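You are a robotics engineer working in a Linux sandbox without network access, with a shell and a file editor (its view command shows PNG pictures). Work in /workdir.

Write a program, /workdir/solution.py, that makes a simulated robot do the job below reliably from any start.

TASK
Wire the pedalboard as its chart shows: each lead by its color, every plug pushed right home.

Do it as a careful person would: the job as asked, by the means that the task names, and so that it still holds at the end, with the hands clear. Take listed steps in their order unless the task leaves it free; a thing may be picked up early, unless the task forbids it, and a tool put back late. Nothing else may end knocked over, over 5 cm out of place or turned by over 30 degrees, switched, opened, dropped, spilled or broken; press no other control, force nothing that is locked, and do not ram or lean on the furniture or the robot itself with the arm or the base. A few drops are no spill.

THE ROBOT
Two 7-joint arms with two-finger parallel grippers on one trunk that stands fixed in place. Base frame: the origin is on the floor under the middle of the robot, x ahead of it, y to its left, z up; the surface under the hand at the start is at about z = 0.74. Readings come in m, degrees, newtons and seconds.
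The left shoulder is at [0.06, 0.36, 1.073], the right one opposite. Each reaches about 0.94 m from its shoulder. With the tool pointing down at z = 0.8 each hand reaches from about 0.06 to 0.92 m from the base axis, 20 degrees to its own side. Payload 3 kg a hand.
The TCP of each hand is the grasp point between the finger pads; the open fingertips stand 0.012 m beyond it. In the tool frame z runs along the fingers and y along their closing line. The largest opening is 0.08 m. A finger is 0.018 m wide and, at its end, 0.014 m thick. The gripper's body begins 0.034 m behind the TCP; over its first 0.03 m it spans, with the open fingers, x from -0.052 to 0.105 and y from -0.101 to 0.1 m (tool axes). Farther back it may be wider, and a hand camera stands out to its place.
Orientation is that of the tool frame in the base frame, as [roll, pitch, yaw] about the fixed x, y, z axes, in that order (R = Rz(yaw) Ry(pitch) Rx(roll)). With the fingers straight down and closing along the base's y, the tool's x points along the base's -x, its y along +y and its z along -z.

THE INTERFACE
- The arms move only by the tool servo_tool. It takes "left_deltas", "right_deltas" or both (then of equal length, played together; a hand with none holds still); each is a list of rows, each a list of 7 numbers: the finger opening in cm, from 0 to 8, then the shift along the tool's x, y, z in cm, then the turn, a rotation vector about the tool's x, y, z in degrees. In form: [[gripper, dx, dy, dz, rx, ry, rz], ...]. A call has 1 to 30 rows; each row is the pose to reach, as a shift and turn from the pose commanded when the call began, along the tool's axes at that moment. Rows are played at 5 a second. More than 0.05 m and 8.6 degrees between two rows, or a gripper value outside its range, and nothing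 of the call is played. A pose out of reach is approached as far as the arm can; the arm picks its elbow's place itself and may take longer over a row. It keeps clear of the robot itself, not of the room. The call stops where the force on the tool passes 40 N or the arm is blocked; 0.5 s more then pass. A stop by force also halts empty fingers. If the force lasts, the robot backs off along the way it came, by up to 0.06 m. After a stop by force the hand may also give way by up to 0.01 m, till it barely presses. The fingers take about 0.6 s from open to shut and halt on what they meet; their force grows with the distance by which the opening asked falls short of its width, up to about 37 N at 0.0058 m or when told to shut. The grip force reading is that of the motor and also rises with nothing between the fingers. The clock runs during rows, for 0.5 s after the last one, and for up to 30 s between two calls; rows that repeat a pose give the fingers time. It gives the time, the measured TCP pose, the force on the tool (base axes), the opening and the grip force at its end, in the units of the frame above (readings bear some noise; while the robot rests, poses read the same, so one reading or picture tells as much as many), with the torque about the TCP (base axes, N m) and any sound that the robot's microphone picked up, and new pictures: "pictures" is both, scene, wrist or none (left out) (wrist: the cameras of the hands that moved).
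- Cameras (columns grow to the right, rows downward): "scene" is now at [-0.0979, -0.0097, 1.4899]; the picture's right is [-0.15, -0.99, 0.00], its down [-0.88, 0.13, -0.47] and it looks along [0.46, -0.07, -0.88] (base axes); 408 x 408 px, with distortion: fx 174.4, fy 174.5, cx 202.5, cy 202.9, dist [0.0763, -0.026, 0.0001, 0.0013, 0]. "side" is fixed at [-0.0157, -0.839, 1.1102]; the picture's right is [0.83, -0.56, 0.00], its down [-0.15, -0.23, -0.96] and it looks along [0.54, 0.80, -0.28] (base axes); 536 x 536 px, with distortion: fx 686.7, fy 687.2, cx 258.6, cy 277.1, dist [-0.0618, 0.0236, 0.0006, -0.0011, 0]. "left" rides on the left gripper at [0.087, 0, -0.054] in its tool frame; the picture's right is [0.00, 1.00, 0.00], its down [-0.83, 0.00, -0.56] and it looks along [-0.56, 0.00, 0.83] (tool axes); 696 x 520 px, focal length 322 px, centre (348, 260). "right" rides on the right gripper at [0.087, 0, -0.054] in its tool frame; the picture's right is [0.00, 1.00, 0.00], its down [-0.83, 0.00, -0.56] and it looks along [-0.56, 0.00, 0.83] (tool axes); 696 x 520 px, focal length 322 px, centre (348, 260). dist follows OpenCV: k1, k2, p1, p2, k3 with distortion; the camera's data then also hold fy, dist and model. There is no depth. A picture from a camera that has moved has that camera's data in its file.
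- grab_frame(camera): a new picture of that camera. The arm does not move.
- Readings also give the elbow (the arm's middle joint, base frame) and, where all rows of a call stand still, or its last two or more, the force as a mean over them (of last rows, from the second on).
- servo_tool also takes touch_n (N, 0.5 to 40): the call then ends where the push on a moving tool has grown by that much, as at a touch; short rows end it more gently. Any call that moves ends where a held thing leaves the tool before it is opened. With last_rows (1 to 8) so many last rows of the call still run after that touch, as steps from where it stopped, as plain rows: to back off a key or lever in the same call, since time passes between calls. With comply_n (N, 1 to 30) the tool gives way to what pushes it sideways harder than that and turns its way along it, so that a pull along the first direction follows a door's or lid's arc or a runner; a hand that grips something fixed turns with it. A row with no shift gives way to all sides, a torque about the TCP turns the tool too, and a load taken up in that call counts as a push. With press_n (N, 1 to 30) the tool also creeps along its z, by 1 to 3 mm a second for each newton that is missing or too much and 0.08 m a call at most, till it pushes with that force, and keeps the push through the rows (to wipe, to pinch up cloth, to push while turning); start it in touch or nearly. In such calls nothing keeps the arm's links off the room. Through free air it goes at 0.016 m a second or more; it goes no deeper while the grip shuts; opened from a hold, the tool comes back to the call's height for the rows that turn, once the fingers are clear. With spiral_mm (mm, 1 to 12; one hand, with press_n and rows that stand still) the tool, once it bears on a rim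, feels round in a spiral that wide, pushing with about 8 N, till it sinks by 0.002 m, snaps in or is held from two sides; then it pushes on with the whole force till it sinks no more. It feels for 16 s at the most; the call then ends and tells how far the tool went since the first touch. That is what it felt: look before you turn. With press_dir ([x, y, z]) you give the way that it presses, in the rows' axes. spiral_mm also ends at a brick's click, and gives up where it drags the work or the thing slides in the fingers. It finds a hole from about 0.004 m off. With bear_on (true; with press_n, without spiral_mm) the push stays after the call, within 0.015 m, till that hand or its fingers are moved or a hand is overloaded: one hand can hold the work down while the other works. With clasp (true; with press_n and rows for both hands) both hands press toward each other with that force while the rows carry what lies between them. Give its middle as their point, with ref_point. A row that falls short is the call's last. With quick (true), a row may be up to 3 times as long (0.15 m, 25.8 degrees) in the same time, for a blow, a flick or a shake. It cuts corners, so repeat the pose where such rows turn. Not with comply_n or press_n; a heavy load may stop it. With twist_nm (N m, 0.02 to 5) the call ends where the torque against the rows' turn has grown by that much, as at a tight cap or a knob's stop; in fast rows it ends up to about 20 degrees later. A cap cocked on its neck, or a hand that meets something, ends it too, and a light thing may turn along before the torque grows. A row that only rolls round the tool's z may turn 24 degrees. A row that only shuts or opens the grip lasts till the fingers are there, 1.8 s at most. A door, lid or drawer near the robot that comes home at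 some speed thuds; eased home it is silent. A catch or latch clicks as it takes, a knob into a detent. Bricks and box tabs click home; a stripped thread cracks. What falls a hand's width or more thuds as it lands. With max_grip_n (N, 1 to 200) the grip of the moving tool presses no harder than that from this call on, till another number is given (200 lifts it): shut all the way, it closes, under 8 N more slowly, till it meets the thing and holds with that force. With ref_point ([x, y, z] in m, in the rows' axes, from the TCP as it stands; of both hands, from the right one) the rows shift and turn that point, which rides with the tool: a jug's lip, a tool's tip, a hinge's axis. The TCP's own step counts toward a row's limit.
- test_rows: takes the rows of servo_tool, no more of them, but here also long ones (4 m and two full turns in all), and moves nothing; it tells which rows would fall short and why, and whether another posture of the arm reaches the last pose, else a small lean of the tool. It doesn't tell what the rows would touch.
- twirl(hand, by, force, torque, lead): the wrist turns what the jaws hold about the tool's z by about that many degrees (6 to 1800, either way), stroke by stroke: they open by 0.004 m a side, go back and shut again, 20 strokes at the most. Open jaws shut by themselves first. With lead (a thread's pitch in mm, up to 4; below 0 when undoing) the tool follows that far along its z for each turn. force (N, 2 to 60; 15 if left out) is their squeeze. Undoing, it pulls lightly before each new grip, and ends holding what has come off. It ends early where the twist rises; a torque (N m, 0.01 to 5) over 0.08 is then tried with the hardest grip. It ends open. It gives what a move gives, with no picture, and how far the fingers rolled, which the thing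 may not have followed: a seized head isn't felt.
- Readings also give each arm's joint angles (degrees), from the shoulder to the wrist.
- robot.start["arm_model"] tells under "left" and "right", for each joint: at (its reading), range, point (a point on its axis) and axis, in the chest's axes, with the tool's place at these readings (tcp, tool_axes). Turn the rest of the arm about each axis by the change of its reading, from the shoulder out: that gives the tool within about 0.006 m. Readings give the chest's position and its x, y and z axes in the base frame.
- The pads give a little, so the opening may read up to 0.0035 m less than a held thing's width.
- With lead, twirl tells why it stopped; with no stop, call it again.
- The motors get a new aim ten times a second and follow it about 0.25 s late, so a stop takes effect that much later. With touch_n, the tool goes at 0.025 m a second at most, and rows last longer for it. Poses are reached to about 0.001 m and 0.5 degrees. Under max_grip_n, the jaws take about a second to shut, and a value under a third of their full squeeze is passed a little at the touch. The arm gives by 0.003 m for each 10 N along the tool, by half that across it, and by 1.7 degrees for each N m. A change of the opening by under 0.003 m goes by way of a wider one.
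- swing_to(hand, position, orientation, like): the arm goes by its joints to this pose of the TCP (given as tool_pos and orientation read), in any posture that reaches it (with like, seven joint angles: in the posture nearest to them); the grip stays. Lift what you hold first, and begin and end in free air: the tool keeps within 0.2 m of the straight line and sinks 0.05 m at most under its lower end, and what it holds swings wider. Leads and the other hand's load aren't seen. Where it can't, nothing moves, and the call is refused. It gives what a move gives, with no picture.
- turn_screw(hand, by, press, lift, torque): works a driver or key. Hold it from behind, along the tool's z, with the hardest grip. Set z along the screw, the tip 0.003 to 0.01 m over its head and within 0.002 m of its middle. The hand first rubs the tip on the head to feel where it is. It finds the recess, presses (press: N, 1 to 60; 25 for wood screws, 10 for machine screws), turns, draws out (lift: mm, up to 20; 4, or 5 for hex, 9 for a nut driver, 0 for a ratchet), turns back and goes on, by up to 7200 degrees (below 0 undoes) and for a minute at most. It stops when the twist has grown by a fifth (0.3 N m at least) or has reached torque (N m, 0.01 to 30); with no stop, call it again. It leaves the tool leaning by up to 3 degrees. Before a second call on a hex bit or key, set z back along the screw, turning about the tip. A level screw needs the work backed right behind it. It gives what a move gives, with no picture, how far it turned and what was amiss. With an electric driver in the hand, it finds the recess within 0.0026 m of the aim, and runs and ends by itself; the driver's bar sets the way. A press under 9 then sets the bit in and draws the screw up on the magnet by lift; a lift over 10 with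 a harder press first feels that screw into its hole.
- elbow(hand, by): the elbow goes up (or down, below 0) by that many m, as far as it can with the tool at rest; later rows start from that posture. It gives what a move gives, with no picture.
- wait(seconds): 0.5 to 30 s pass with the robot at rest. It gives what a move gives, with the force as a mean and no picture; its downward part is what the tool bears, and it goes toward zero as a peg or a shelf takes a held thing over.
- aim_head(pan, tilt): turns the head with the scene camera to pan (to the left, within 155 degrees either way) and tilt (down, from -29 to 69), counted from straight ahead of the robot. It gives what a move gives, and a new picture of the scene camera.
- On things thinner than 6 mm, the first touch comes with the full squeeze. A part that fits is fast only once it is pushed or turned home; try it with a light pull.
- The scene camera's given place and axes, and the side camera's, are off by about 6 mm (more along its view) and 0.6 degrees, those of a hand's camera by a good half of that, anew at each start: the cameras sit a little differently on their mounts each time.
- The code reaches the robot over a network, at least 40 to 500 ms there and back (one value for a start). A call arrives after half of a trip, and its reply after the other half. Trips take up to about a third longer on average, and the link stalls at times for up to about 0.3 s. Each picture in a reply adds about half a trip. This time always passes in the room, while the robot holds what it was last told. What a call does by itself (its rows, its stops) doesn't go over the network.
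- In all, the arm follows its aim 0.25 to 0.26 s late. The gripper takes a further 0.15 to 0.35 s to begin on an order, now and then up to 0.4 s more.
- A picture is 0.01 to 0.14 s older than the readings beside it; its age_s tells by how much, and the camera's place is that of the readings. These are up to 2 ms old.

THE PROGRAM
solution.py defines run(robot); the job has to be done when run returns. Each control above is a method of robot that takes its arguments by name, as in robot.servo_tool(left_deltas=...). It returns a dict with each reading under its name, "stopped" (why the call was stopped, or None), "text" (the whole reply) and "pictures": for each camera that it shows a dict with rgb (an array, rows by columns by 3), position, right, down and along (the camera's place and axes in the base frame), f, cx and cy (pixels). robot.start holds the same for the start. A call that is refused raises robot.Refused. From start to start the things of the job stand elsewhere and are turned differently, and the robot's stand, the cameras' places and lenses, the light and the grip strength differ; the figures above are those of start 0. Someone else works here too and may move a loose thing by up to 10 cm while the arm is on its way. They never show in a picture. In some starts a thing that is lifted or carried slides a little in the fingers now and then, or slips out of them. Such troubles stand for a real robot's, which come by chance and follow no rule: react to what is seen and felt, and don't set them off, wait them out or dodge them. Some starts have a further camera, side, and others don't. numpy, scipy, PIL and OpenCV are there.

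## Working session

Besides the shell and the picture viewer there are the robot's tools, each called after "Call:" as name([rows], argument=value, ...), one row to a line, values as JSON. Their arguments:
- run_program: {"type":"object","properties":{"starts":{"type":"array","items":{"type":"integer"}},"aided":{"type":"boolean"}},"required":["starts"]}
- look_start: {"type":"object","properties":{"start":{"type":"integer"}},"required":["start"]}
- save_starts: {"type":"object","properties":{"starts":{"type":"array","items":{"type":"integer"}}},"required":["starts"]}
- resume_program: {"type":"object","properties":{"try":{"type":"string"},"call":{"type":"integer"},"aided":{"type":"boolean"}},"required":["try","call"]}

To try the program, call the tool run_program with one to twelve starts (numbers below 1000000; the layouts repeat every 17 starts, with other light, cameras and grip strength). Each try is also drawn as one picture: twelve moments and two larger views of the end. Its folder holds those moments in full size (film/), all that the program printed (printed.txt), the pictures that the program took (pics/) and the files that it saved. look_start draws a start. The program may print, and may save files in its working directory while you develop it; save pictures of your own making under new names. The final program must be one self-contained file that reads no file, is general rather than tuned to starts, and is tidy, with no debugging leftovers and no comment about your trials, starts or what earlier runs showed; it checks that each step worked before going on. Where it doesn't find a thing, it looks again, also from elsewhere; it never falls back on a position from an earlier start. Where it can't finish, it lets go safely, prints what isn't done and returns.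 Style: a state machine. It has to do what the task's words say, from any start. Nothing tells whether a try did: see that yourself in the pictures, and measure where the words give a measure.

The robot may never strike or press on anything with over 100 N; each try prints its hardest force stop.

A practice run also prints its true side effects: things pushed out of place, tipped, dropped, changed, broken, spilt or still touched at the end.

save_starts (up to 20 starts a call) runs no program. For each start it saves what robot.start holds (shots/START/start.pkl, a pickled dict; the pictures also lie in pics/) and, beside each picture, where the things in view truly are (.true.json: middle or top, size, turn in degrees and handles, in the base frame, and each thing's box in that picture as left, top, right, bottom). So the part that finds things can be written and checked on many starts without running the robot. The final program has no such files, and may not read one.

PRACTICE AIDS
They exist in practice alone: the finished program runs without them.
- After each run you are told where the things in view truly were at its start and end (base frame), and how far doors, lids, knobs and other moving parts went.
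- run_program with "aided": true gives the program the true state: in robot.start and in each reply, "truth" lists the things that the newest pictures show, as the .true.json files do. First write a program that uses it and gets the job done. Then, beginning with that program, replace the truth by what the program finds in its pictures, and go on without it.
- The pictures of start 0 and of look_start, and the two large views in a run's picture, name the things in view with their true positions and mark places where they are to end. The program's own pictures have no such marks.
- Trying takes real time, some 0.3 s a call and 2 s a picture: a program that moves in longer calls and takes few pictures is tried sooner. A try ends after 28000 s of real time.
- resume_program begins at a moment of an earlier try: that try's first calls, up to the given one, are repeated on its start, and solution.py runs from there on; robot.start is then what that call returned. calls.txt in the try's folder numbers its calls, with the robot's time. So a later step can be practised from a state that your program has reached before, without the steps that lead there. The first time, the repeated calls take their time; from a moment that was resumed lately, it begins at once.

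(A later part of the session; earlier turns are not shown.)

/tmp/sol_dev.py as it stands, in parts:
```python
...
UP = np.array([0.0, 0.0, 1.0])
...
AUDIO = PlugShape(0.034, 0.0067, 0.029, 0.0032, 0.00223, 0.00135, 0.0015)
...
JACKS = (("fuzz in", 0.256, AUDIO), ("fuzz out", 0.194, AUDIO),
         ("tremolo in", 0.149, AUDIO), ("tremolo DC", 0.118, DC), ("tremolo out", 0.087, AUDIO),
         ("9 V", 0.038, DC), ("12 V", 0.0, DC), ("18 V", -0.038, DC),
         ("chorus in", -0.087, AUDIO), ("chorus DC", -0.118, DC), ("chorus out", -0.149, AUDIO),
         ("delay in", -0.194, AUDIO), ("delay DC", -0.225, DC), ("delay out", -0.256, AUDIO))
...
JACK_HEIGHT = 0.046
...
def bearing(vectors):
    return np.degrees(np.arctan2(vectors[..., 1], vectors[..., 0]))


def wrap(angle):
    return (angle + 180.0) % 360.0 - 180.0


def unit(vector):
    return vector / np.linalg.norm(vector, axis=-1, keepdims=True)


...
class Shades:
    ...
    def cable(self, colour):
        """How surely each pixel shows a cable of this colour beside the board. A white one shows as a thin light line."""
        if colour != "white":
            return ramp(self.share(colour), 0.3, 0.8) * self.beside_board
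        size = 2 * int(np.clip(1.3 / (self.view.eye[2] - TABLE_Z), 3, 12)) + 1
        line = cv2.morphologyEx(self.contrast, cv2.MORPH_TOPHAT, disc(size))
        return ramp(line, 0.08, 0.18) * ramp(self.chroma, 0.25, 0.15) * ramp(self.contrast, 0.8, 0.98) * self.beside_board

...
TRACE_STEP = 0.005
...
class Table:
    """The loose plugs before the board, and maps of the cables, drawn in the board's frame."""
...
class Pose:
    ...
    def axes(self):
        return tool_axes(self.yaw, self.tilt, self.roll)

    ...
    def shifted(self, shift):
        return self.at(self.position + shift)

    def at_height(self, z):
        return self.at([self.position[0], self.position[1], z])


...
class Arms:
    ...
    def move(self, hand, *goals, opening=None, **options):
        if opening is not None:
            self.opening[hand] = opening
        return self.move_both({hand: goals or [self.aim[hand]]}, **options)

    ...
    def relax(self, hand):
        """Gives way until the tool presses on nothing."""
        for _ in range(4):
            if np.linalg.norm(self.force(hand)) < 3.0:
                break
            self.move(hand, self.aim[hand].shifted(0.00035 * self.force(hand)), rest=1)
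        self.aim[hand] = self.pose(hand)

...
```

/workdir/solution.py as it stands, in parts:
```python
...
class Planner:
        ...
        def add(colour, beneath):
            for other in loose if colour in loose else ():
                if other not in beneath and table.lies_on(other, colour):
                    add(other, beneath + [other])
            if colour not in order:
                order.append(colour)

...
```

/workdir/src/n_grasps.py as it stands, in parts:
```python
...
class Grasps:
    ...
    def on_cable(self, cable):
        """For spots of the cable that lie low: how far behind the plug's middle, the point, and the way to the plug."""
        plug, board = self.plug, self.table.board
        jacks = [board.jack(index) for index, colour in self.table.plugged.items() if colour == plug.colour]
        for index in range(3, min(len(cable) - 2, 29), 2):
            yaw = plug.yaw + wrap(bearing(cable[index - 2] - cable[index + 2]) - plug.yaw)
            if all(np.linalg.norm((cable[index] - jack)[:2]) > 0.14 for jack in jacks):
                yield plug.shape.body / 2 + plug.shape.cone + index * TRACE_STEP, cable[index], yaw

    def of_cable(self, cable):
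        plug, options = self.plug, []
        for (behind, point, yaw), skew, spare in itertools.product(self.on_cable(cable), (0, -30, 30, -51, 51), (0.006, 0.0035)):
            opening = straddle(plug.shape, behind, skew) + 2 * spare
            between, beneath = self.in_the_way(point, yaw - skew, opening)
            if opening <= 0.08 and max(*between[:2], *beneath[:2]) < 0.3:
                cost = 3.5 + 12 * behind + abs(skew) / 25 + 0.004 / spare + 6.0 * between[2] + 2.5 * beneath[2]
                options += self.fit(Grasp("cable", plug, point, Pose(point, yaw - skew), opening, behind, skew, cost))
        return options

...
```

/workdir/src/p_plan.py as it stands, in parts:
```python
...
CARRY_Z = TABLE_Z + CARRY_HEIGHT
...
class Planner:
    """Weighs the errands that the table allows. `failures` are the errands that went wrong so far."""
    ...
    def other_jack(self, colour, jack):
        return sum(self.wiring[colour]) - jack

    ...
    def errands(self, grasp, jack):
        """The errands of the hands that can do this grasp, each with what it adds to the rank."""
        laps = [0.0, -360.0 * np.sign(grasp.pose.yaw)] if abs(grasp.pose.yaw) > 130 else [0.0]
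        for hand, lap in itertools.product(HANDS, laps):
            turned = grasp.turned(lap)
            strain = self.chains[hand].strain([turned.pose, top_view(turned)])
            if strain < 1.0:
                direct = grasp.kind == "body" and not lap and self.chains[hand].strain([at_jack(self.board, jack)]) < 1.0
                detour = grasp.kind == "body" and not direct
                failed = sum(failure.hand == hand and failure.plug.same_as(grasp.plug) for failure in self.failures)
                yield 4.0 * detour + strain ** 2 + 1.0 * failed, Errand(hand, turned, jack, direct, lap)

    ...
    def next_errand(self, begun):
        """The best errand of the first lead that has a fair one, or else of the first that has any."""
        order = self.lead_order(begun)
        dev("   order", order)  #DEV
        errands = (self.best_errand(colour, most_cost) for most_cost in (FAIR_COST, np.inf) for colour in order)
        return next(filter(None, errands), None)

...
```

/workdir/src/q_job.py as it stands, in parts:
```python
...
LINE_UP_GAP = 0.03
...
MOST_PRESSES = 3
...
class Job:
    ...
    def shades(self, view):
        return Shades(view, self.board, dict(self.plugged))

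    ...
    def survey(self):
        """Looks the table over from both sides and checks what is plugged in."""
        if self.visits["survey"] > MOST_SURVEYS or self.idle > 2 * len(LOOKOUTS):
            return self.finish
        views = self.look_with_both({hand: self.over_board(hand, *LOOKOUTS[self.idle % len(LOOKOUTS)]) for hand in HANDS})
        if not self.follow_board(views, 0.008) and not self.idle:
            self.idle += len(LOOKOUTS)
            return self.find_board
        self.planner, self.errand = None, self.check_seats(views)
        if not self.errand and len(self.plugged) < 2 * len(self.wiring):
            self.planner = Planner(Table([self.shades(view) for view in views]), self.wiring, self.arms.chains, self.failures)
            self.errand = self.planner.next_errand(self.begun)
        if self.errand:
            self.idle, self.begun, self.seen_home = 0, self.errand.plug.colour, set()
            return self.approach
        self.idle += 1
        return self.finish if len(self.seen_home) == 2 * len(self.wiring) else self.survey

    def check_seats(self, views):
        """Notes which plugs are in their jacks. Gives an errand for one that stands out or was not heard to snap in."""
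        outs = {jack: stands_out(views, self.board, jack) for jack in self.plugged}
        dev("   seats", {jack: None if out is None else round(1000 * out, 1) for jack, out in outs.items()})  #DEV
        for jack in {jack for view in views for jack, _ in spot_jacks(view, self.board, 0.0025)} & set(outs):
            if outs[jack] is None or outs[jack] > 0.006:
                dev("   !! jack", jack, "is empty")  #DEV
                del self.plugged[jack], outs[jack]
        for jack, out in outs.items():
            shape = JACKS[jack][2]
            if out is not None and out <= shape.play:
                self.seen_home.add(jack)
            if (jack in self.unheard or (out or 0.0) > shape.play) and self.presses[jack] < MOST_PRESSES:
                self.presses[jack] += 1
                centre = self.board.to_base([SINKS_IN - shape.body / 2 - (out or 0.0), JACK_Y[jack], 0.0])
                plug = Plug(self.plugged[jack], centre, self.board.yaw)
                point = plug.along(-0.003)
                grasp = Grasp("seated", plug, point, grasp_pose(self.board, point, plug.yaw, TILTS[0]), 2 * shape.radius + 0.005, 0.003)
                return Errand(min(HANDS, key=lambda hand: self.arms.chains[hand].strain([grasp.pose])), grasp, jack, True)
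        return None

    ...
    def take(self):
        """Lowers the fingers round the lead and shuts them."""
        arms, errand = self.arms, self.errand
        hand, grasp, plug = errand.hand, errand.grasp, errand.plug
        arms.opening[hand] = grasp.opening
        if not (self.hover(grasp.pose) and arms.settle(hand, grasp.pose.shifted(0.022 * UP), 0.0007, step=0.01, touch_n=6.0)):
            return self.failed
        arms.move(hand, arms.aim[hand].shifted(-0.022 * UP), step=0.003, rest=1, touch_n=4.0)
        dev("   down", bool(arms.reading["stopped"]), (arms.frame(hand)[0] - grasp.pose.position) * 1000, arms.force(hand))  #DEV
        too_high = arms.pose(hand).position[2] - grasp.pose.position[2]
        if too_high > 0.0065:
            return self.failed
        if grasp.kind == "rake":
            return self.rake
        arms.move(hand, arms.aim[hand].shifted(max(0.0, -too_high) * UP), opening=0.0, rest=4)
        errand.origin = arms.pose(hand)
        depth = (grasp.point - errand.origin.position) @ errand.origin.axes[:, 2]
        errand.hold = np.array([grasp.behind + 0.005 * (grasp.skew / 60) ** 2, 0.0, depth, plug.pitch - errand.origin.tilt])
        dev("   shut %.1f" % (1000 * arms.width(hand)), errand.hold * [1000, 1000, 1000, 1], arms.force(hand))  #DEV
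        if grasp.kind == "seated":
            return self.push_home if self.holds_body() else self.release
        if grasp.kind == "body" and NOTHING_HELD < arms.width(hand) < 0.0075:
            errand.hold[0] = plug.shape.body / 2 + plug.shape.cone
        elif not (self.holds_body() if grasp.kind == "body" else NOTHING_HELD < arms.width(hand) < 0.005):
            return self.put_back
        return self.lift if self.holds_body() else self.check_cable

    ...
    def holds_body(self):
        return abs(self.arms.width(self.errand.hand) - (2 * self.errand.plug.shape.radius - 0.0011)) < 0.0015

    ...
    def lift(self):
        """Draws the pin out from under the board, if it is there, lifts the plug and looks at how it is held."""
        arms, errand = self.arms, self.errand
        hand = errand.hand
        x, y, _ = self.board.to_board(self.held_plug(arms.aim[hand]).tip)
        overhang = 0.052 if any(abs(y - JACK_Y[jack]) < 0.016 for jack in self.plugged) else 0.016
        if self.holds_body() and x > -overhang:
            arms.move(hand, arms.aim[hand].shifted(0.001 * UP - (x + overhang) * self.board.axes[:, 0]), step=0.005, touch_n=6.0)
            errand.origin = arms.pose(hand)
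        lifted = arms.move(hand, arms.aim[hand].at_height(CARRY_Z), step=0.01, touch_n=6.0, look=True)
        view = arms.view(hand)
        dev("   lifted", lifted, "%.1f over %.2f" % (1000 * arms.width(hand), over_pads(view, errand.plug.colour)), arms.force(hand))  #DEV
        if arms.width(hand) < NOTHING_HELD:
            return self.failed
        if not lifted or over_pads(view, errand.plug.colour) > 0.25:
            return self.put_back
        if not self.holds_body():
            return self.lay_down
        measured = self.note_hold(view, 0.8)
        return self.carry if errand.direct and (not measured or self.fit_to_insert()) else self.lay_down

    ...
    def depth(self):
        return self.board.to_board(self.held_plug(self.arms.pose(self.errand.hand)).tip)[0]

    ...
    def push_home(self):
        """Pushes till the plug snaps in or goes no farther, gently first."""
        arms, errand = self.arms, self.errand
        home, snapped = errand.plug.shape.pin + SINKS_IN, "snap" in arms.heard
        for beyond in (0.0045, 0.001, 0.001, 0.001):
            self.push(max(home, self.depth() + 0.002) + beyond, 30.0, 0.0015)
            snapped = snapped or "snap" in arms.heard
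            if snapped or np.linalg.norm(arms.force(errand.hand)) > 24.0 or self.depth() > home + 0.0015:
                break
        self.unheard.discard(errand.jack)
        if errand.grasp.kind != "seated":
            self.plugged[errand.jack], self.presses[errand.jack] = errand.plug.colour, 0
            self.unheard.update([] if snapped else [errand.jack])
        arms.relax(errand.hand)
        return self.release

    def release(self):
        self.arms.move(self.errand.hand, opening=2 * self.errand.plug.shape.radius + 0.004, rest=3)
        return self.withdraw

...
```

View /workdir/view/a.png

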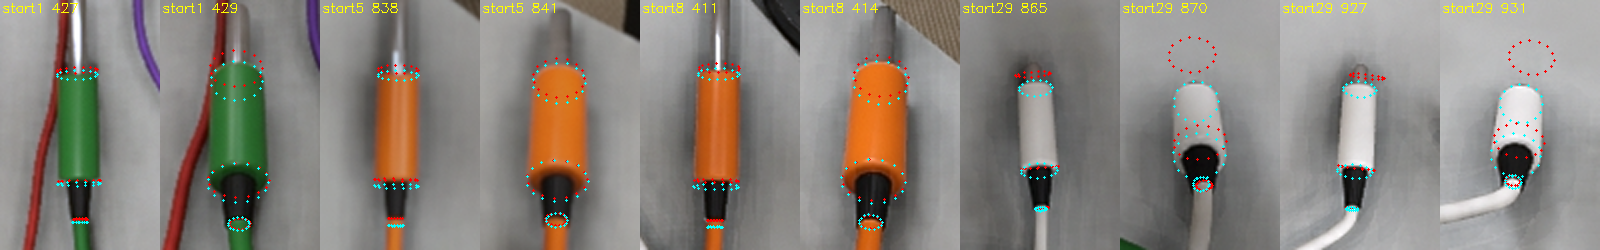

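```bash
cd /workdir && python3 - <<'EOF'
def sub(path, old, new):
    s=open(path).read()
    assert s.count(old)==1, (path, old, s.count(old))
    open(path,'w').write(s.replace(old,new))
def between(path, a, b, new):
    s=open(path).read(); i=s.index(a); j=s.index(b,i)
    open(path,'w').write(s[:i]+new+s[j:])
p='src/q_job.py'
between(p,'        self.planner, self.errand = None, self.check_seats(views)','        if self.errand:\n','''        self.planner, self.errand = None, self.check_seats(views)
        self.planner = Planner(Table([self.shades(view) for view in views]), self.wiring, self.arms.chains, self.failures)
        self.errand = self.errand or self.planner.next_errand(self.begun)
''')
sub(p,'''        for jack, out in outs.items():
            shape = JACKS[jack][2]
''','''        most_presses = MOST_PRESSES * (2 if len(self.plugged) == 2 * len(self.wiring) else 1)
        for jack, out in outs.items():
            shape = JACKS[jack][2]
''')
sub(p,'and self.presses[jack] < MOST_PRESSES:','and self.presses[jack] < most_presses:')
sub(p,'''            return self.push_home if self.holds_body() else self.release
''','''            if not self.holds_body():
                return self.release
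            return self.unplug if self.presses[errand.jack] % MOST_PRESSES == 2 else self.push_home
''')
sub(p,'''        self.unheard.discard(errand.jack)
        if errand.grasp.kind != "seated":
            self.plugged[errand.jack], self.presses[errand.jack] = errand.plug.colour, 0
            self.unheard.update([] if snapped else [errand.jack])
''','''        self.plugged[errand.jack] = errand.plug.colour
        self.unheard.discard(errand.jack)
        if errand.grasp.kind != "seated" and not snapped:
            self.unheard.add(errand.jack)
''')
sub(p,'''    def release(self):''','''    def unplug(self):
        """Draws out a plug that won't go home, so that whatever is caught behind it can fall away."""
        arms, errand = self.arms, self.errand
        hand, normal = errand.hand, self.board.axes[:, 0]
        arms.move(hand, arms.aim[hand].shifted(-(self.depth() + LINE_UP_GAP) * normal), step=0.004, touch_n=22.0)
        if self.depth() > 0.0 or not self.holds_body():
            arms.relax(hand)
            return self.release
        del self.plugged[errand.jack]
        errand.origin = arms.aim[hand].shifted(-0.03 * normal - (JACK_HEIGHT - errand.plug.shape.radius) * UP)
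        return self.line_up

    def release(self):''')
sub(p,'''        lifted = arms.move(hand, arms.aim[hand].at_height(CARRY_Z), step=0.01, touch_n=6.0, look=True)
''','''        first = self.planner.other_jack(errand.plug.colour, errand.jack)
        slack = 0.015 * (first in self.plugged and not self.holds_body()) * unit(self.board.jack(first) - arms.aim[hand].position)
        lifted = arms.move(hand, arms.aim[hand].shifted(slack).at_height(CARRY_Z), step=0.01, touch_n=6.0, look=True)
''')
sub('src/p_plan.py','yield 4.0 * detour','yield 3.0 * detour')
p='src/n_grasps.py'
between(p,'        """For spots of the cable that lie low','    def of_cable','''        """For spots of the cable that lie low: how far behind the plug's middle, the point, and the way to the plug."""
        plug, board = self.plug, self.table.board
        jacks = [board.jack(index) for index, colour in self.table.plugged.items() if colour == plug.colour]
        for index in range(3, min(len(cable) - 2, 29), 2):
            yaw = plug.yaw + wrap(bearing(cable[index - 2] - cable[index + 2]) - plug.yaw)
            if all(np.linalg.norm((cable[index] - jack)[:2]) > (0.17 if plug.shape is AUDIO else 0.14) for jack in jacks):
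                yield plug.shape.body / 2 + plug.shape.cone + index * TRACE_STEP, cable[index], yaw

''')
EOF
python3 tools/plan.py 016_start23:188 016_start23:276 016_start29:364 016_start29:1420 | cut -c1-200; sed -n '/def survey/,/def failed/p' src/q_job.py
```

```text
   order ['green', 'red', 'purple', 'blue', 'orange', 'white']
   green 10 (d194 y-86 h6 yaw115 p0 s0.99) 0.0 [body skew-64 tilt4 open75 behind-7 z14 cost3.2]
016_start23:188 0.9 0.7 0.3 ('left', 'green', 10, False, '(d194 y-86 h6 yaw-245 p0 s0.99)', '[body skew-64 tilt4 open75 behind-7 z14 cost3.2]')
   place [-150.  -45.] 70.0 1.3
   order ['green', 'red', 'purple', 'blue', 'orange', 'white']
   green 10 (d205 y-101 h6 yaw122 p0 s1.00) 0.0 [body skew-34 tilt4 open44 behind-3 z14 cost1.6]
016_start23:276 0.8 0.9 0.5 ('left', 'green', 10, False, '(d205 y-101 h6 yaw-238 p0 s1.00)', '[body skew-34 tilt4 open44 behind-3 z14 cost1.6]')
   place [-150.  -45.] 70.0 1.1
   order ['green', 'blue', 'white', 'red', 'orange']
   green 11 (d155 y-13 h6 yaw-265 p0 s0.98) 0.0 [body skew-43 tilt4 open51 behind-4 z17 cost3.5]
016_start29:364 0.8 0.5 0.2 ('left', 'green', 11, np.True_, '(d155 y-13 h6 yaw-265 p0 s0.98)', '[body skew-43 tilt4 open51 behind-4 z17 cost3.5]')
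   order ['orange']
   orange 2 (d246 y198 h6 yaw-182 p0 s0.98) 0.0 [body skew0 tilt4 open27 behind2 z14 cost0.0]
016_start29:1420 0.9 0.1 1.7 ('right', 'orange', 2, False, '(d246 y198 h6 yaw178 p0 s0.98)', '[body skew-12 tilt4 open32 behind2 z14 cost0.5]')
   place [-180.   75.] -90.0 1.8
    def survey(self):
        """Looks the table over from both sides and checks what is plugged in."""
        if self.visits["survey"] > MOST_SURVEYS or self.idle > 2 * len(LOOKOUTS):
            return self.finish
        views = self.look_with_both({hand: self.over_board(hand, *LOOKOUTS[self.idle % len(LOOKOUTS)]) for hand in HANDS})
        if not self.follow_board(views, 0.008) and not self.idle:
            self.idle += len(LOOKOUTS)
            return self.find_board
        self.planner, self.errand = None, self.check_seats(views)
        self.planner = Planner(Table([self.shades(view) for view in views]), self.wiring, self.arms.chains, self.failures)
        self.errand = self.errand or self.planner.next_errand(self.begun)
        if self.errand:
            self.idle, self.begun, self.seen_home = 0, self.errand.plug.colour, set()
            return self.approach
        self.idle += 1
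        return self.finish if len(self.seen_home) == 2 * len(self.wiring) else self.survey

    def check_seats(self, views):
        """Notes which plugs are in their jacks. Gives an errand for one that stands out or was not heard to snap in."""
        outs = {jack: stands_out(views, self.board, jack) for jack in self.plugged}
        dev("   seats", {jack: None if out is None else round(1000 * out, 1) for jack, out in outs.items()})  #DEV
        for jack in {jack for view in views for jack, _ in spot_jacks(view, self.board, 0.0025)} & set(outs):
            if outs[jack] is None or outs[jack] > 0.006:
                dev("   !! jack", jack, "is empty")  #DEV
                del self.plugged[jack], outs[jack]
        most_presses = MOST_PRESSES * (2 if len(self.plugged) == 2 * len(self.wiring) else 1)
        for jack, out in outs.items():
            shape = JACKS[jack][2]
            if out is not None and out <= shape.play:
                self.seen_home.add(jack)
            if (jack in self.unheard or (out or 0.0) > shape.play) and self.presses[jack] < most_presses:
                self.presses[jack] += 1
                centre = self.board.to_base([SINKS_IN - shape.body / 2 - (out or 0.0), JACK_Y[jack], 0.0])
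                plug = Plug(self.plugged[jack], centre, self.board.yaw)
                point = plug.along(-0.003)
                grasp = Grasp("seated", plug, point, grasp_pose(self.board, point, plug.yaw, TILTS[0]), 2 * shape.radius + 0.005, 0.003)
                return Errand(min(HANDS, key=lambda hand: self.arms.chains[hand].strain([grasp.pose])), grasp, jack, True)
        return None

    def failed(self):
```

Call:
run_program(starts=[19,20,23,24,26,27,28,31,32,33])

```text
start 19: the program ran to its end; ended at 1390 s after 492 calls; force stops 0; side effects: none; picture: runs/017_start19/film.png
truly, at the start (base frame, m): orange lead middle [0.421, 0.204, 0.744]; orange plug middle [0.42, 0.328, 0.747], turned 1.0 degrees; orange plug middle [0.421, 0.079, 0.747], turned 179.0 degrees; white lead middle [0.488, -0.001, 0.743]; white plug middle [0.477, 0.17, 0.745], turned -177.0 degrees; white plug middle [0.5, -0.172, 0.745], turned 5.0 degrees; blue lead middle [0.53, 0.124, 0.744]; blue plug middle [0.499, 0.311, 0.747], turned 10.0 degrees; blue plug middle [0.56, -0.063, 0.747], turned -172.0 degrees; red lead middle [0.57, -0.034, 0.743]; red plug middle [0.539, 0.17, 0.745], turned -172.0 degrees; red plug middle [0.604, -0.237, 0.745], turned 4.0 degrees; green lead middle [0.567, 0.156, 0.744]; green plug middle [0.568, 0.28, 0.747], turned 179.0 degrees; green plug middle [0.567, 0.031, 0.747], turned 0.0 degrees; purple lead middle [0.55, 0.022, 0.747]
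truly, at the end (base frame, m): orange lead middle [0.558, 0.182, 0.78]; orange plug middle [0.632, 0.21, 0.786], turned -86.0 degrees; orange plug middle [0.635, 0.165, 0.786], turned -87.0 degrees; white lead middle [0.549, 0.051, 0.77]; white plug middle [0.629, 0.134, 0.786], turned -81.0 degrees; white plug middle [0.638, -0.022, 0.786], turned -88.0 degrees; blue lead middle [0.547, 0.011, 0.767]; blue plug middle [0.638, 0.103, 0.786], turned -85.0 degrees; blue plug middle [0.648, -0.071, 0.786], turned 101.0 degrees; red lead middle [0.553, -0.092, 0.764]; red plug middle [0.636, 0.016, 0.786], turned -85.0 degrees; red plug middle [0.649, -0.209, 0.786], turned 99.0 degrees; green lead middle [0.576, -0.16, 0.788]; green plug middle [0.654, -0.177, 0.786], turned 93.0 degrees; green plug middle [0.652, -0.132, 0.786], turned 93.0 degrees; purple lead middle [0.555, -0.032, 0.768]
The pedalboard is wired as its chart shows.

start 20: the program ran to its end; ended at 1114 s after 394 calls; force stops 0; side effects: none; picture: runs/017_start20/film.png
truly, at the start (base frame, m): orange lead middle [0.359, 0.192, 0.744]; orange plug middle [0.372, 0.316, 0.747], turned -5.0 degrees; orange plug middle [0.347, 0.068, 0.747], turned 176.0 degrees; white lead middle [0.358, -0.016, 0.743]; white plug middle [0.4, 0.148, 0.746], turned 161.0 degrees; white plug middle [0.34, -0.186, 0.745], turned -7.0 degrees; blue lead middle [0.42, 0.191, 0.743]; blue plug middle [0.42, 0.381, 0.747], turned 119.0 degrees; blue plug middle [0.421, 0.002, 0.747], turned 80.0 degrees; red lead middle [0.391, 0.095, 0.744]; red plug middle [0.455, 0.291, 0.746], turned 162.0 degrees; red plug middle [0.329, -0.101, 0.746], turned -21.0 degrees; green lead middle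 [0.467, 0.257, 0.744]; green plug middle [0.473, 0.381, 0.747], turned 177.0 degrees; green plug middle [0.463, 0.132, 0.747], turned -1.0 degrees; purple lead middle [0.487, 0.051, 0.743]
truly, at the end (base frame, m): orange lead middle [0.457, 0.242, 0.78]; orange plug middle [0.533, 0.261, 0.786], turned -20.0 degrees; orange plug middle [0.533, 0.216, 0.786], turned 85.0 degrees; white lead middle [0.441, 0.105, 0.774]; white plug middle [0.526, 0.184, 0.786], turned 100.0 degrees; white plug middle [0.528, 0.029, 0.786], turned -91.0 degrees; blue lead middle [0.437, 0.067, 0.771]; blue plug middle [0.534, 0.154, 0.786], turned -79.0 degrees; blue plug middle [0.535, -0.02, 0.786], turned -91.0 degrees; red lead middle [0.433, -0.045, 0.768]; red plug middle [0.527, 0.067, 0.786], turned -88.0 degrees; red plug middle [0.529, -0.158, 0.786], turned -91.0 degrees; green lead middle [0.459, -0.101, 0.784]; green plug middle [0.536, -0.127, 0.786], turned 90.0 degrees; green plug middle [0.536, -0.082, 0.786], turned 90.0 degrees; purple lead middle [0.447, 0.026, 0.762]
The pedalboard is wired as its chart shows.

start 23: the program ran to its end; ended at 1296 s after 474 calls; force stops 0; side effects: none; picture: runs/017_start23/film.png
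truly, at the start (base frame, m): orange lead middle [0.352, 0.072, 0.745]; orange plug middle [0.353, 0.197, 0.747], turned 179.0 degrees; orange plug middle [0.367, -0.051, 0.747], turned 7.0 degrees; white lead middle [0.337, -0.089, 0.743]; white plug middle [0.322, 0.081, 0.745], turned -176.0 degrees; white plug middle [0.355, -0.26, 0.745], turned 6.0 degrees; blue lead middle [0.4, 0.066, 0.743]; blue plug middle [0.392, 0.255, 0.747], turned 141.0 degrees; blue plug middle [0.409, -0.123, 0.747], turned 137.0 degrees; red lead middle [0.464, 0.063, 0.743]; red plug middle [0.456, 0.269, 0.745], turned -179.0 degrees; red plug middle [0.474, -0.143, 0.745], turned 4.0 degrees; green lead middle [0.506, 0.127, 0.744]; green plug middle [0.502, 0.251, 0.747], turned -178.0 degrees; green plug middle [0.513, 0.003, 0.747], turned 3.0 degrees; purple lead middle [0.489, -0.086, 0.743]
truly, at the end (base frame, m): orange lead middle [0.466, 0.153, 0.78]; orange plug middle [0.54, 0.184, 0.786], turned 91.0 degrees; orange plug middle [0.544, 0.139, 0.786], turned -86.0 degrees; white lead middle [0.461, 0.021, 0.779]; white plug middle [0.54, 0.108, 0.786], turned -80.0 degrees; white plug middle [0.555, -0.047, 0.786], turned -85.0 degrees; blue lead middle [0.46, -0.018, 0.775]; blue plug middle [0.55, 0.078, 0.786], turned -83.0 degrees; blue plug middle [0.567, -0.095, 0.786], turned -92.0 degrees; red lead middle [0.476, -0.139, 0.765]; red plug middle [0.551, -0.01, 0.786], turned 91.0 degrees; red plug middle [0.573, -0.234, 0.785], turned 66.0 degrees; green lead middle [0.499, -0.185, 0.789]; green plug middle [0.573, -0.158, 0.786], turned 96.0 degrees; green plug middle [0.577, -0.202, 0.786], turned 95.0 degrees; purple lead middle [0.475, -0.054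, 0.771]
The pedalboard is wired as its chart shows.

start 24: the program ran to its end; ended at 1075 s after 364 calls; force stops 0; side effects: none; picture: runs/017_start24/film.png
truly, at the start (base frame, m): orange lead middle [0.386, 0.138, 0.744]; orange plug middle [0.393, 0.262, 0.747], turned -3.0 degrees; orange plug middle [0.376, 0.013, 0.747], turned 175.0 degrees; white lead middle [0.407, -0.029, 0.743]; white plug middle [0.428, 0.141, 0.745], turned 172.0 degrees; white plug middle [0.388, -0.199, 0.745], turned -6.0 degrees; blue lead middle [0.457, 0.055, 0.743]; blue plug middle [0.457, 0.245, 0.747], turned 148.0 degrees; blue plug middle [0.457, -0.134, 0.747], turned 129.0 degrees; red lead middle [0.528, 0.086, 0.743]; red plug middle [0.557, 0.29, 0.745], turned 171.0 degrees; red plug middle [0.499, -0.118, 0.745], turned -7.0 degrees; green lead middle [0.514, 0.136, 0.744]; green plug middle [0.52, 0.261, 0.747], turned 177.0 degrees; green plug middle [0.511, 0.012, 0.747], turned -1.0 degrees; purple lead middle [0.538, -0.065, 0.743]
truly, at the end (base frame, m): orange lead middle [0.548, 0.206, 0.781]; orange plug middle [0.626, 0.223, 0.786], turned -95.0 degrees; orange plug middle [0.622, 0.178, 0.786], turned -95.0 degrees; white lead middle [0.519, 0.079, 0.775]; white plug middle [0.612, 0.148, 0.786], turned 69.0 degrees; white plug middle [0.598, -0.007, 0.786], turned -97.0 degrees; blue lead middle [0.51, 0.04, 0.773]; blue plug middle [0.616, 0.117, 0.786], turned 75.0 degrees; blue plug middle [0.6, -0.056, 0.786], turned -97.0 degrees; red lead middle [0.5, -0.071, 0.761]; red plug middle [0.601, 0.031, 0.786], turned -94.0 degrees; red plug middle [0.58, -0.193, 0.786], turned -101.0 degrees; green lead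 middle [0.517, -0.131, 0.781]; green plug middle [0.594, -0.118, 0.786], turned 84.0 degrees; green plug middle [0.59, -0.163, 0.786], turned 86.0 degrees; purple lead middle [0.515, -0.006, 0.765]
The pedalboard is wired as its chart shows.

start 26: the program ran to its end; ended at 2057 s after 783 calls; force stops 0; side effects: none; picture: runs/017_start26/film.png
truly, at the start (base frame, m): orange lead middle [0.403, 0.149, 0.744]; orange plug middle [0.42, 0.273, 0.747], turned -9.0 degrees; orange plug middle [0.39, 0.025, 0.747], turned 175.0 degrees; white lead middle [0.418, -0.074, 0.743]; white plug middle [0.446, 0.094, 0.745], turned 167.0 degrees; white plug middle [0.415, -0.245, 0.745], turned 3.0 degrees; blue lead middle [0.457, 0.105, 0.743]; blue plug middle [0.457, 0.295, 0.747], turned 36.0 degrees; blue plug middle [0.457, -0.084, 0.747], turned 150.0 degrees; red lead middle [0.492, -0.076, 0.743]; red plug middle [0.49, 0.131, 0.745], turned 180.0 degrees; red plug middle [0.496, -0.282, 0.745], turned 2.0 degrees; green lead middle [0.517, 0.155, 0.744]; green plug middle [0.518, 0.28, 0.747], turned 179.0 degrees; green plug middle [0.518, 0.031, 0.747], turned 1.0 degrees; purple lead middle [0.53, -0.028, 0.743]
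truly, at the end (base frame, m): orange lead middle [0.544, 0.258, 0.783]; orange plug middle [0.623, 0.276, 0.786], turned -96.0 degrees; orange plug middle [0.619, 0.231, 0.786], turned -95.0 degrees; white lead middle [0.515, 0.132, 0.782]; white plug middle [0.608, 0.201, 0.786], turned 74.0 degrees; white plug middle [0.594, 0.046, 0.786], turned 85.0 degrees; blue lead middle [0.505, 0.093, 0.782]; blue plug middle [0.613, 0.17, 0.786], turned -91.0 degrees; blue plug middle [0.596, -0.004, 0.786], turned 86.0 degrees; red lead middle [0.492, -0.018, 0.77]; red plug middle [0.597, 0.083, 0.786], turned 83.0 degrees; red plug middle [0.576, -0.14, 0.786], turned -100.0 degrees; green lead middle [0.491, -0.038, 0.771]; green plug middle [0.59, -0.065, 0.786], turned -87.0 degrees; green plug middle [0.481, -0.013, 0.747], turned -32.0 degrees; purple lead middle [0.5, -0.729, 0.744]
Not done: the orange lead's plug was not seen to be right home in the jack fuzz out.
Not done: the orange lead's plug was not seen to be right home in the jack tremolo in.
Not done: the blue lead's plug was not seen to be right home in the jack tremolo out.
Not done: the blue lead's plug was not seen to be right home in the jack chorus in.
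Not done: the green lead's plug was not seen to be right home in the jack chorus out.
Not done: the green lead's plug is not in the jack delay in.
Not done: the white lead's plug was not seen to be right home in the jack tremolo DC.
Not done: the white lead's plug was not seen to be right home in the jack 18 V.
Not done: the purple lead's plug was not seen to be right home in the jack 9 V.
Not done: the purple lead's plug is not in the jack chorus DC.
Not done: the red lead's plug was not seen to be right home in the jack 12 V.
Not done: the red lead's plug was not seen to be right home in the jack delay DC.

start 27: the program ran to its end; ended at 1333 s after 429 calls; force stops 0; side effects: none; picture: runs/017_start27/film.png
truly, at the start (base frame, m): orange lead middle [0.438, 0.213, 0.744]; orange plug middle [0.431, 0.337, 0.747], turned 4.0 degrees; orange plug middle [0.443, 0.089, 0.747], turned -178.0 degrees; white lead middle [0.452, 0.081, 0.743]; white plug middle [0.464, 0.252, 0.745], turned 177.0 degrees; white plug middle [0.441, -0.09, 0.745], turned -3.0 degrees; blue lead middle [0.482, 0.144, 0.743]; blue plug middle [0.469, 0.333, 0.747], turned 23.0 degrees; blue plug middle [0.494, -0.045, 0.747], turned 173.0 degrees; red lead middle [0.53, 0.189, 0.743]; red plug middle [0.515, 0.394, 0.745], turned -175.0 degrees; red plug middle [0.508, -0.014, 0.745], turned -12.0 degrees; green lead middle [0.572, 0.215, 0.744]; green plug middle [0.586, 0.339, 0.747], turned 173.0 degrees; green plug middle [0.561, 0.091, 0.747], turned -4.0 degrees; purple lead middle [0.572, 0.005, 0.743]
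truly, at the end (base frame, m): orange lead middle [0.56, 0.3, 0.781]; orange plug middle [0.636, 0.322, 0.786], turned -92.0 degrees; orange plug middle [0.636, 0.277, 0.786], turned -93.0 degrees; white lead middle [0.54, 0.161, 0.774]; white plug middle [0.628, 0.245, 0.786], turned -88.0 degrees; white plug middle [0.623, 0.09, 0.786], turned -97.0 degrees; blue lead middle [0.533, 0.13, 0.772]; blue plug middle [0.634, 0.215, 0.786], turned -90.0 degrees; blue plug middle [0.629, 0.041, 0.786], turned 97.0 degrees; red lead middle [0.529, 0.021, 0.763]; red plug middle [0.624, 0.128, 0.786], turned 88.0 degrees; red plug middle [0.618, -0.097, 0.785], turned -96.0 degrees; green lead middle [0.601, -0.064, 0.796]; green plug middle [0.627, -0.021, 0.786], turned 87.0 degrees; green plug middle [0.549, -0.056, 0.753], turned 30.0 degrees; purple lead middle [0.541, 0.085, 0.766]
Not done: the green lead's plug is not in the jack delay in.

start 28: the program ran to its end; ended at 930 s after 356 calls; force stops 0; side effects: none; picture: runs/017_start28/film.png
truly, at the start (base frame, m): orange lead middle [0.405, 0.037, 0.744]; orange plug middle [0.411, 0.162, 0.747], turned -2.0 degrees; orange plug middle [0.397, -0.087, 0.747], turned 176.0 degrees; white lead middle [0.411, -0.158, 0.743]; white plug middle [0.423, 0.013, 0.745], turned 175.0 degrees; white plug middle [0.4, -0.329, 0.745], turned -3.0 degrees; blue lead middle [0.573, -0.034, 0.743]; blue plug middle [0.56, 0.155, 0.747], turned 140.0 degrees; blue plug middle [0.587, -0.223, 0.747], turned 146.0 degrees; red lead middle [0.489, -0.026, 0.743]; red plug middle [0.483, 0.18, 0.745], turned -179.0 degrees; red plug middle [0.496, -0.232, 0.745], turned 3.0 degrees; green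 lead middle [0.522, 0.004, 0.744]; green plug middle [0.522, 0.129, 0.747], turned 180.0 degrees; green plug middle [0.523, -0.121, 0.747], turned 0.0 degrees; purple lead middle [0.523, -0.174, 0.743]
truly, at the end (base frame, m): orange lead middle [0.56, 0.064, 0.781]; orange plug middle [0.637, 0.083, 0.786], turned -91.0 degrees; orange plug middle [0.635, 0.038, 0.786], turned -94.0 degrees; white lead middle [0.535, -0.066, 0.774]; white plug middle [0.625, 0.007, 0.786], turned 87.0 degrees; white plug middle [0.616, -0.148, 0.786], turned 90.0 degrees; blue lead middle [0.528, -0.106, 0.771]; blue plug middle [0.631, -0.024, 0.786], turned -89.0 degrees; blue plug middle [0.62, -0.197, 0.786], turned -94.0 degrees; red lead middle [0.517, -0.216, 0.768]; red plug middle [0.618, -0.11, 0.786], turned -92.0 degrees; red plug middle [0.605, -0.335, 0.786], turned 91.0 degrees; green lead middle [0.54, -0.272, 0.78]; green plug middle [0.617, -0.259, 0.786], turned -94.0 degrees; green plug middle [0.614, -0.304, 0.786], turned -94.0 degrees; purple lead middle [0.536, -0.144, 0.763]
The pedalboard is wired as its chart shows.

start 31: the program ran to its end; ended at 1755 s after 648 calls; force stops 0; side effects: none; picture: runs/017_start31/film.png
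truly, at the start (base frame, m): orange lead middle [0.41, 0.2, 0.744]; orange plug middle [0.421, 0.324, 0.747], turned -5.0 degrees; orange plug middle [0.399, 0.076, 0.747], turned 176.0 degrees; white lead middle [0.415, -0.009, 0.743]; white plug middle [0.428, 0.162, 0.745], turned 171.0 degrees; white plug middle [0.413, -0.18, 0.745], turned 0.0 degrees; blue lead middle [0.463, 0.193, 0.744]; blue plug middle [0.47, 0.383, 0.747], turned -4.0 degrees; blue plug middle [0.47, 0.004, 0.747], turned -177.0 degrees; red lead middle [0.509, 0.025, 0.744]; red plug middle [0.561, 0.221, 0.747], turned -176.0 degrees; red plug middle [0.508, -0.179, 0.745], turned 8.0 degrees; green lead middle [0.528, 0.198, 0.744]; green plug middle [0.532, 0.322, 0.747], turned 178.0 degrees; green plug middle [0.527, 0.073, 0.747], turned 0.0 degrees; purple lead middle [0.538, 0.025, 0.743]
truly, at the end (base frame, m): orange lead middle [0.565, 0.274, 0.781]; orange plug middle [0.644, 0.286, 0.786], turned -97.0 degrees; orange plug middle [0.638, 0.241, 0.786], turned -99.0 degrees; white lead middle [0.534, 0.121, 0.781]; white plug middle [0.625, 0.211, 0.786], turned -100.0 degrees; white plug middle [0.601, 0.058, 0.786], turned 161.0 degrees; blue lead middle [0.519, 0.091, 0.783]; blue plug middle [0.628, 0.18, 0.786], turned 79.0 degrees; blue plug middle [0.601, 0.008, 0.786], turned -101.0 degrees; red lead middle [0.501, -0.003, 0.763]; red plug middle [0.608, 0.095, 0.786], turned 87.0 degrees; red plug middle [0.574, -0.127, 0.786], turned -104.0 degrees; green lead middle [0.492, -0.02, 0.772]; green plug middle [0.593, -0.053, 0.786], turned 78.0 degrees; green plug middle [0.514, 0.048, 0.747], turned 117.0 degrees; purple lead middle [0.517, 0.065, 0.77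]
Not done: the orange lead's plug was not seen to be right home in the jack fuzz out.
Not done: the orange lead's plug was not seen to be right home in the jack tremolo in.
Not done: the blue lead's plug was not seen to be right home in the jack tremolo out.
Not done: the blue lead's plug was not seen to be right home in the jack chorus in.
Not done: the green lead's plug was not seen to be right home in the jack chorus out.
Not done: the green lead's plug is not in the jack delay in.
Not done: the white lead's plug was not seen to be right home in the jack tremolo DC.
Not done: the white lead's plug was not seen to be right home in the jack 18 V.
Not done: the purple lead's plug was not seen to be right home in the jack 9 V.
Not done: the purple lead's plug was not seen to be right home in the jack chorus DC.
Not done: the red lead's plug was not seen to be right home in the jack 12 V.
Not done: the red lead's plug was not seen to be right home in the jack delay DC.

start 32: the program ran to its end; ended at 2058 s after 687 calls; force stops 1, the hardest at 99 N; side effects: none; picture: runs/017_start32/film.png
truly, at the start (base frame, m): orange lead middle [0.36, 0.169, 0.744]; orange plug middle [0.364, 0.294, 0.747], turned -1.0 degrees; orange plug middle [0.354, 0.045, 0.747], turned 177.0 degrees; white lead middle [0.378, -0.018, 0.743]; white plug middle [0.385, 0.154, 0.745], turned 177.0 degrees; white plug middle [0.373, -0.189, 0.745], turned -1.0 degrees; blue lead middle [0.407, 0.105, 0.743]; blue plug middle [0.407, 0.294, 0.747], turned 148.0 degrees; blue plug middle [0.407, -0.084, 0.747], turned 129.0 degrees; red lead middle [0.441, 0.119, 0.743]; red plug middle [0.44, 0.325, 0.745], turned 179.0 degrees; red plug middle [0.443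, -0.087, 0.745], turned 2.0 degrees; green lead middle [0.468, 0.192, 0.744]; green plug middle [0.476, 0.316, 0.747], turned 176.0 degrees; green plug middle [0.462, 0.068, 0.747], turned -2.0 degrees; purple lead middle [0.492, -0.029, 0.743]
truly, at the end (base frame, m): orange lead middle [0.46, 0.218, 0.78]; orange plug middle [0.535, 0.242, 0.786], turned 90.0 degrees; orange plug middle [0.536, 0.196, 0.786], turned 98.0 degrees; white lead middle [0.456, 0.073, 0.772]; white plug middle [0.528, 0.164, 0.786], turned -88.0 degrees; white plug middle [0.529, 0.01, 0.786], turned -103.0 degrees; blue lead middle [0.437, 0.057, 0.782]; blue plug middle [0.536, 0.134, 0.786], turned 100.0 degrees; blue plug middle [0.537, -0.039, 0.786], turned -90.0 degrees; red lead middle [0.464, -0.049, 0.77]; red plug middle [0.529, 0.047, 0.786], turned -80.0 degrees; red plug middle [0.531, -0.178, 0.786], turned -179.0 degrees; green lead middle [0.449, -0.038, 0.767]; green plug middle [0.537, -0.101, 0.786], turned -84.0 degrees; green plug middle [0.44, 0.07, 0.753], turned 135.0 degrees; purple lead middle [0.451, 0.016, 0.761]
Not done: the orange lead's plug was not seen to be right home in the jack fuzz out.
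Not done: the orange lead's plug was not seen to be right home in the jack tremolo in.
Not done: the blue lead's plug was not seen to be right home in the jack tremolo out.
Not done: the blue lead's plug was not seen to be right home in the jack chorus in.
Not done: the green lead's plug was not seen to be right home in the jack chorus out.
Not done: the green lead's plug is not in the jack delay in.
Not done: the white lead's plug was not seen to be right home in the jack tremolo DC.
Not done: the white lead's plug was not seen to be right home in the jack 18 V.
Not done: the purple lead's plug was not seen to be right home in the jack 9 V.
Not done: the purple lead's plug was not seen to be right home in the jack chorus DC.
Not done: the red lead's plug was not seen to be right home in the jack 12 V.
Not done: the red lead's plug was not seen to be right home in the jack delay DC.

start 33: the program ran to its end; ended at 1431 s after 532 calls; force stops 0; side effects: none; picture: runs/017_start33/film.png
truly, at the start (base frame, m): orange lead middle [0.448, 0.085, 0.744]; orange plug middle [0.444, 0.209, 0.747], turned 2.0 degrees; orange plug middle [0.45, -0.04, 0.747], turned -179.0 degrees; white lead middle [0.472, -0.087, 0.743]; white plug middle [0.463, 0.084, 0.745], turned -178.0 degrees; white plug middle [0.483, -0.258, 0.745], turned 4.0 degrees; blue lead middle [0.522, 0.089, 0.743]; blue plug middle [0.522, 0.279, 0.747], turned 139.0 degrees; blue plug middle [0.521, -0.1, 0.747], turned 134.0 degrees; red lead middle [0.61, 0.073, 0.743]; red plug middle [0.612, 0.279, 0.745], turned 179.0 degrees; red plug middle [0.61, -0.133, 0.745], turned 1.0 degrees; green lead middle [0.566, 0.061, 0.744]; green plug middle [0.567, 0.185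, 0.747], turned 179.0 degrees; green plug middle [0.567, -0.064, 0.747], turned 1.0 degrees; purple lead middle [0.585, -0.061, 0.743]
truly, at the end (base frame, m): orange lead middle [0.591, 0.15, 0.78]; orange plug middle [0.669, 0.17, 0.786], turned -91.0 degrees; orange plug middle [0.666, 0.125, 0.786], turned -95.0 degrees; white lead middle [0.568, 0.01, 0.778]; white plug middle [0.657, 0.094, 0.786], turned -91.0 degrees; white plug middle [0.647, -0.061, 0.786], turned -109.0 degrees; blue lead middle [0.558, -0.018, 0.779]; blue plug middle [0.662, 0.063, 0.786], turned 87.0 degrees; blue plug middle [0.651, -0.111, 0.786], turned 60.0 degrees; red lead middle [0.551, -0.126, 0.761]; red plug middle [0.649, -0.024, 0.785], turned 53.0 degrees; red plug middle [0.636, -0.248, 0.786], turned -96.0 degrees; green lead middle [0.55, -0.121, 0.772]; green plug middle [0.647, -0.172, 0.786], turned -94.0 degrees; green plug middle [0.565, -0.052, 0.747], turned 97.0 degrees; purple lead middle [0.563, -0.06, 0.769]
Not done: the orange lead's plug was not seen to be right home in the jack fuzz out.
Not done: the orange lead's plug was not seen to be right home in the jack tremolo in.
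Not done: the blue lead's plug was not seen to be right home in the jack tremolo out.
Not done: the blue lead's plug was not seen to be right home in the jack chorus in.
Not done: the green lead's plug was not seen to be right home in the jack chorus out.
Not done: the green lead's plug is not in the jack delay in.
Not done: the white lead's plug was not seen to be right home in the jack tremolo DC.
Not done: the white lead's plug was not seen to be right home in the jack 18 V.
Not done: the purple lead's plug was not seen to be right home in the jack 9 V.
Not done: the purple lead's plug was not seen to be right home in the jack chorus DC.
Not done: the red lead's plug was not seen to be right home in the jack 12 V.
Not done: the red lead's plug was not seen to be right home in the jack delay DC.
```

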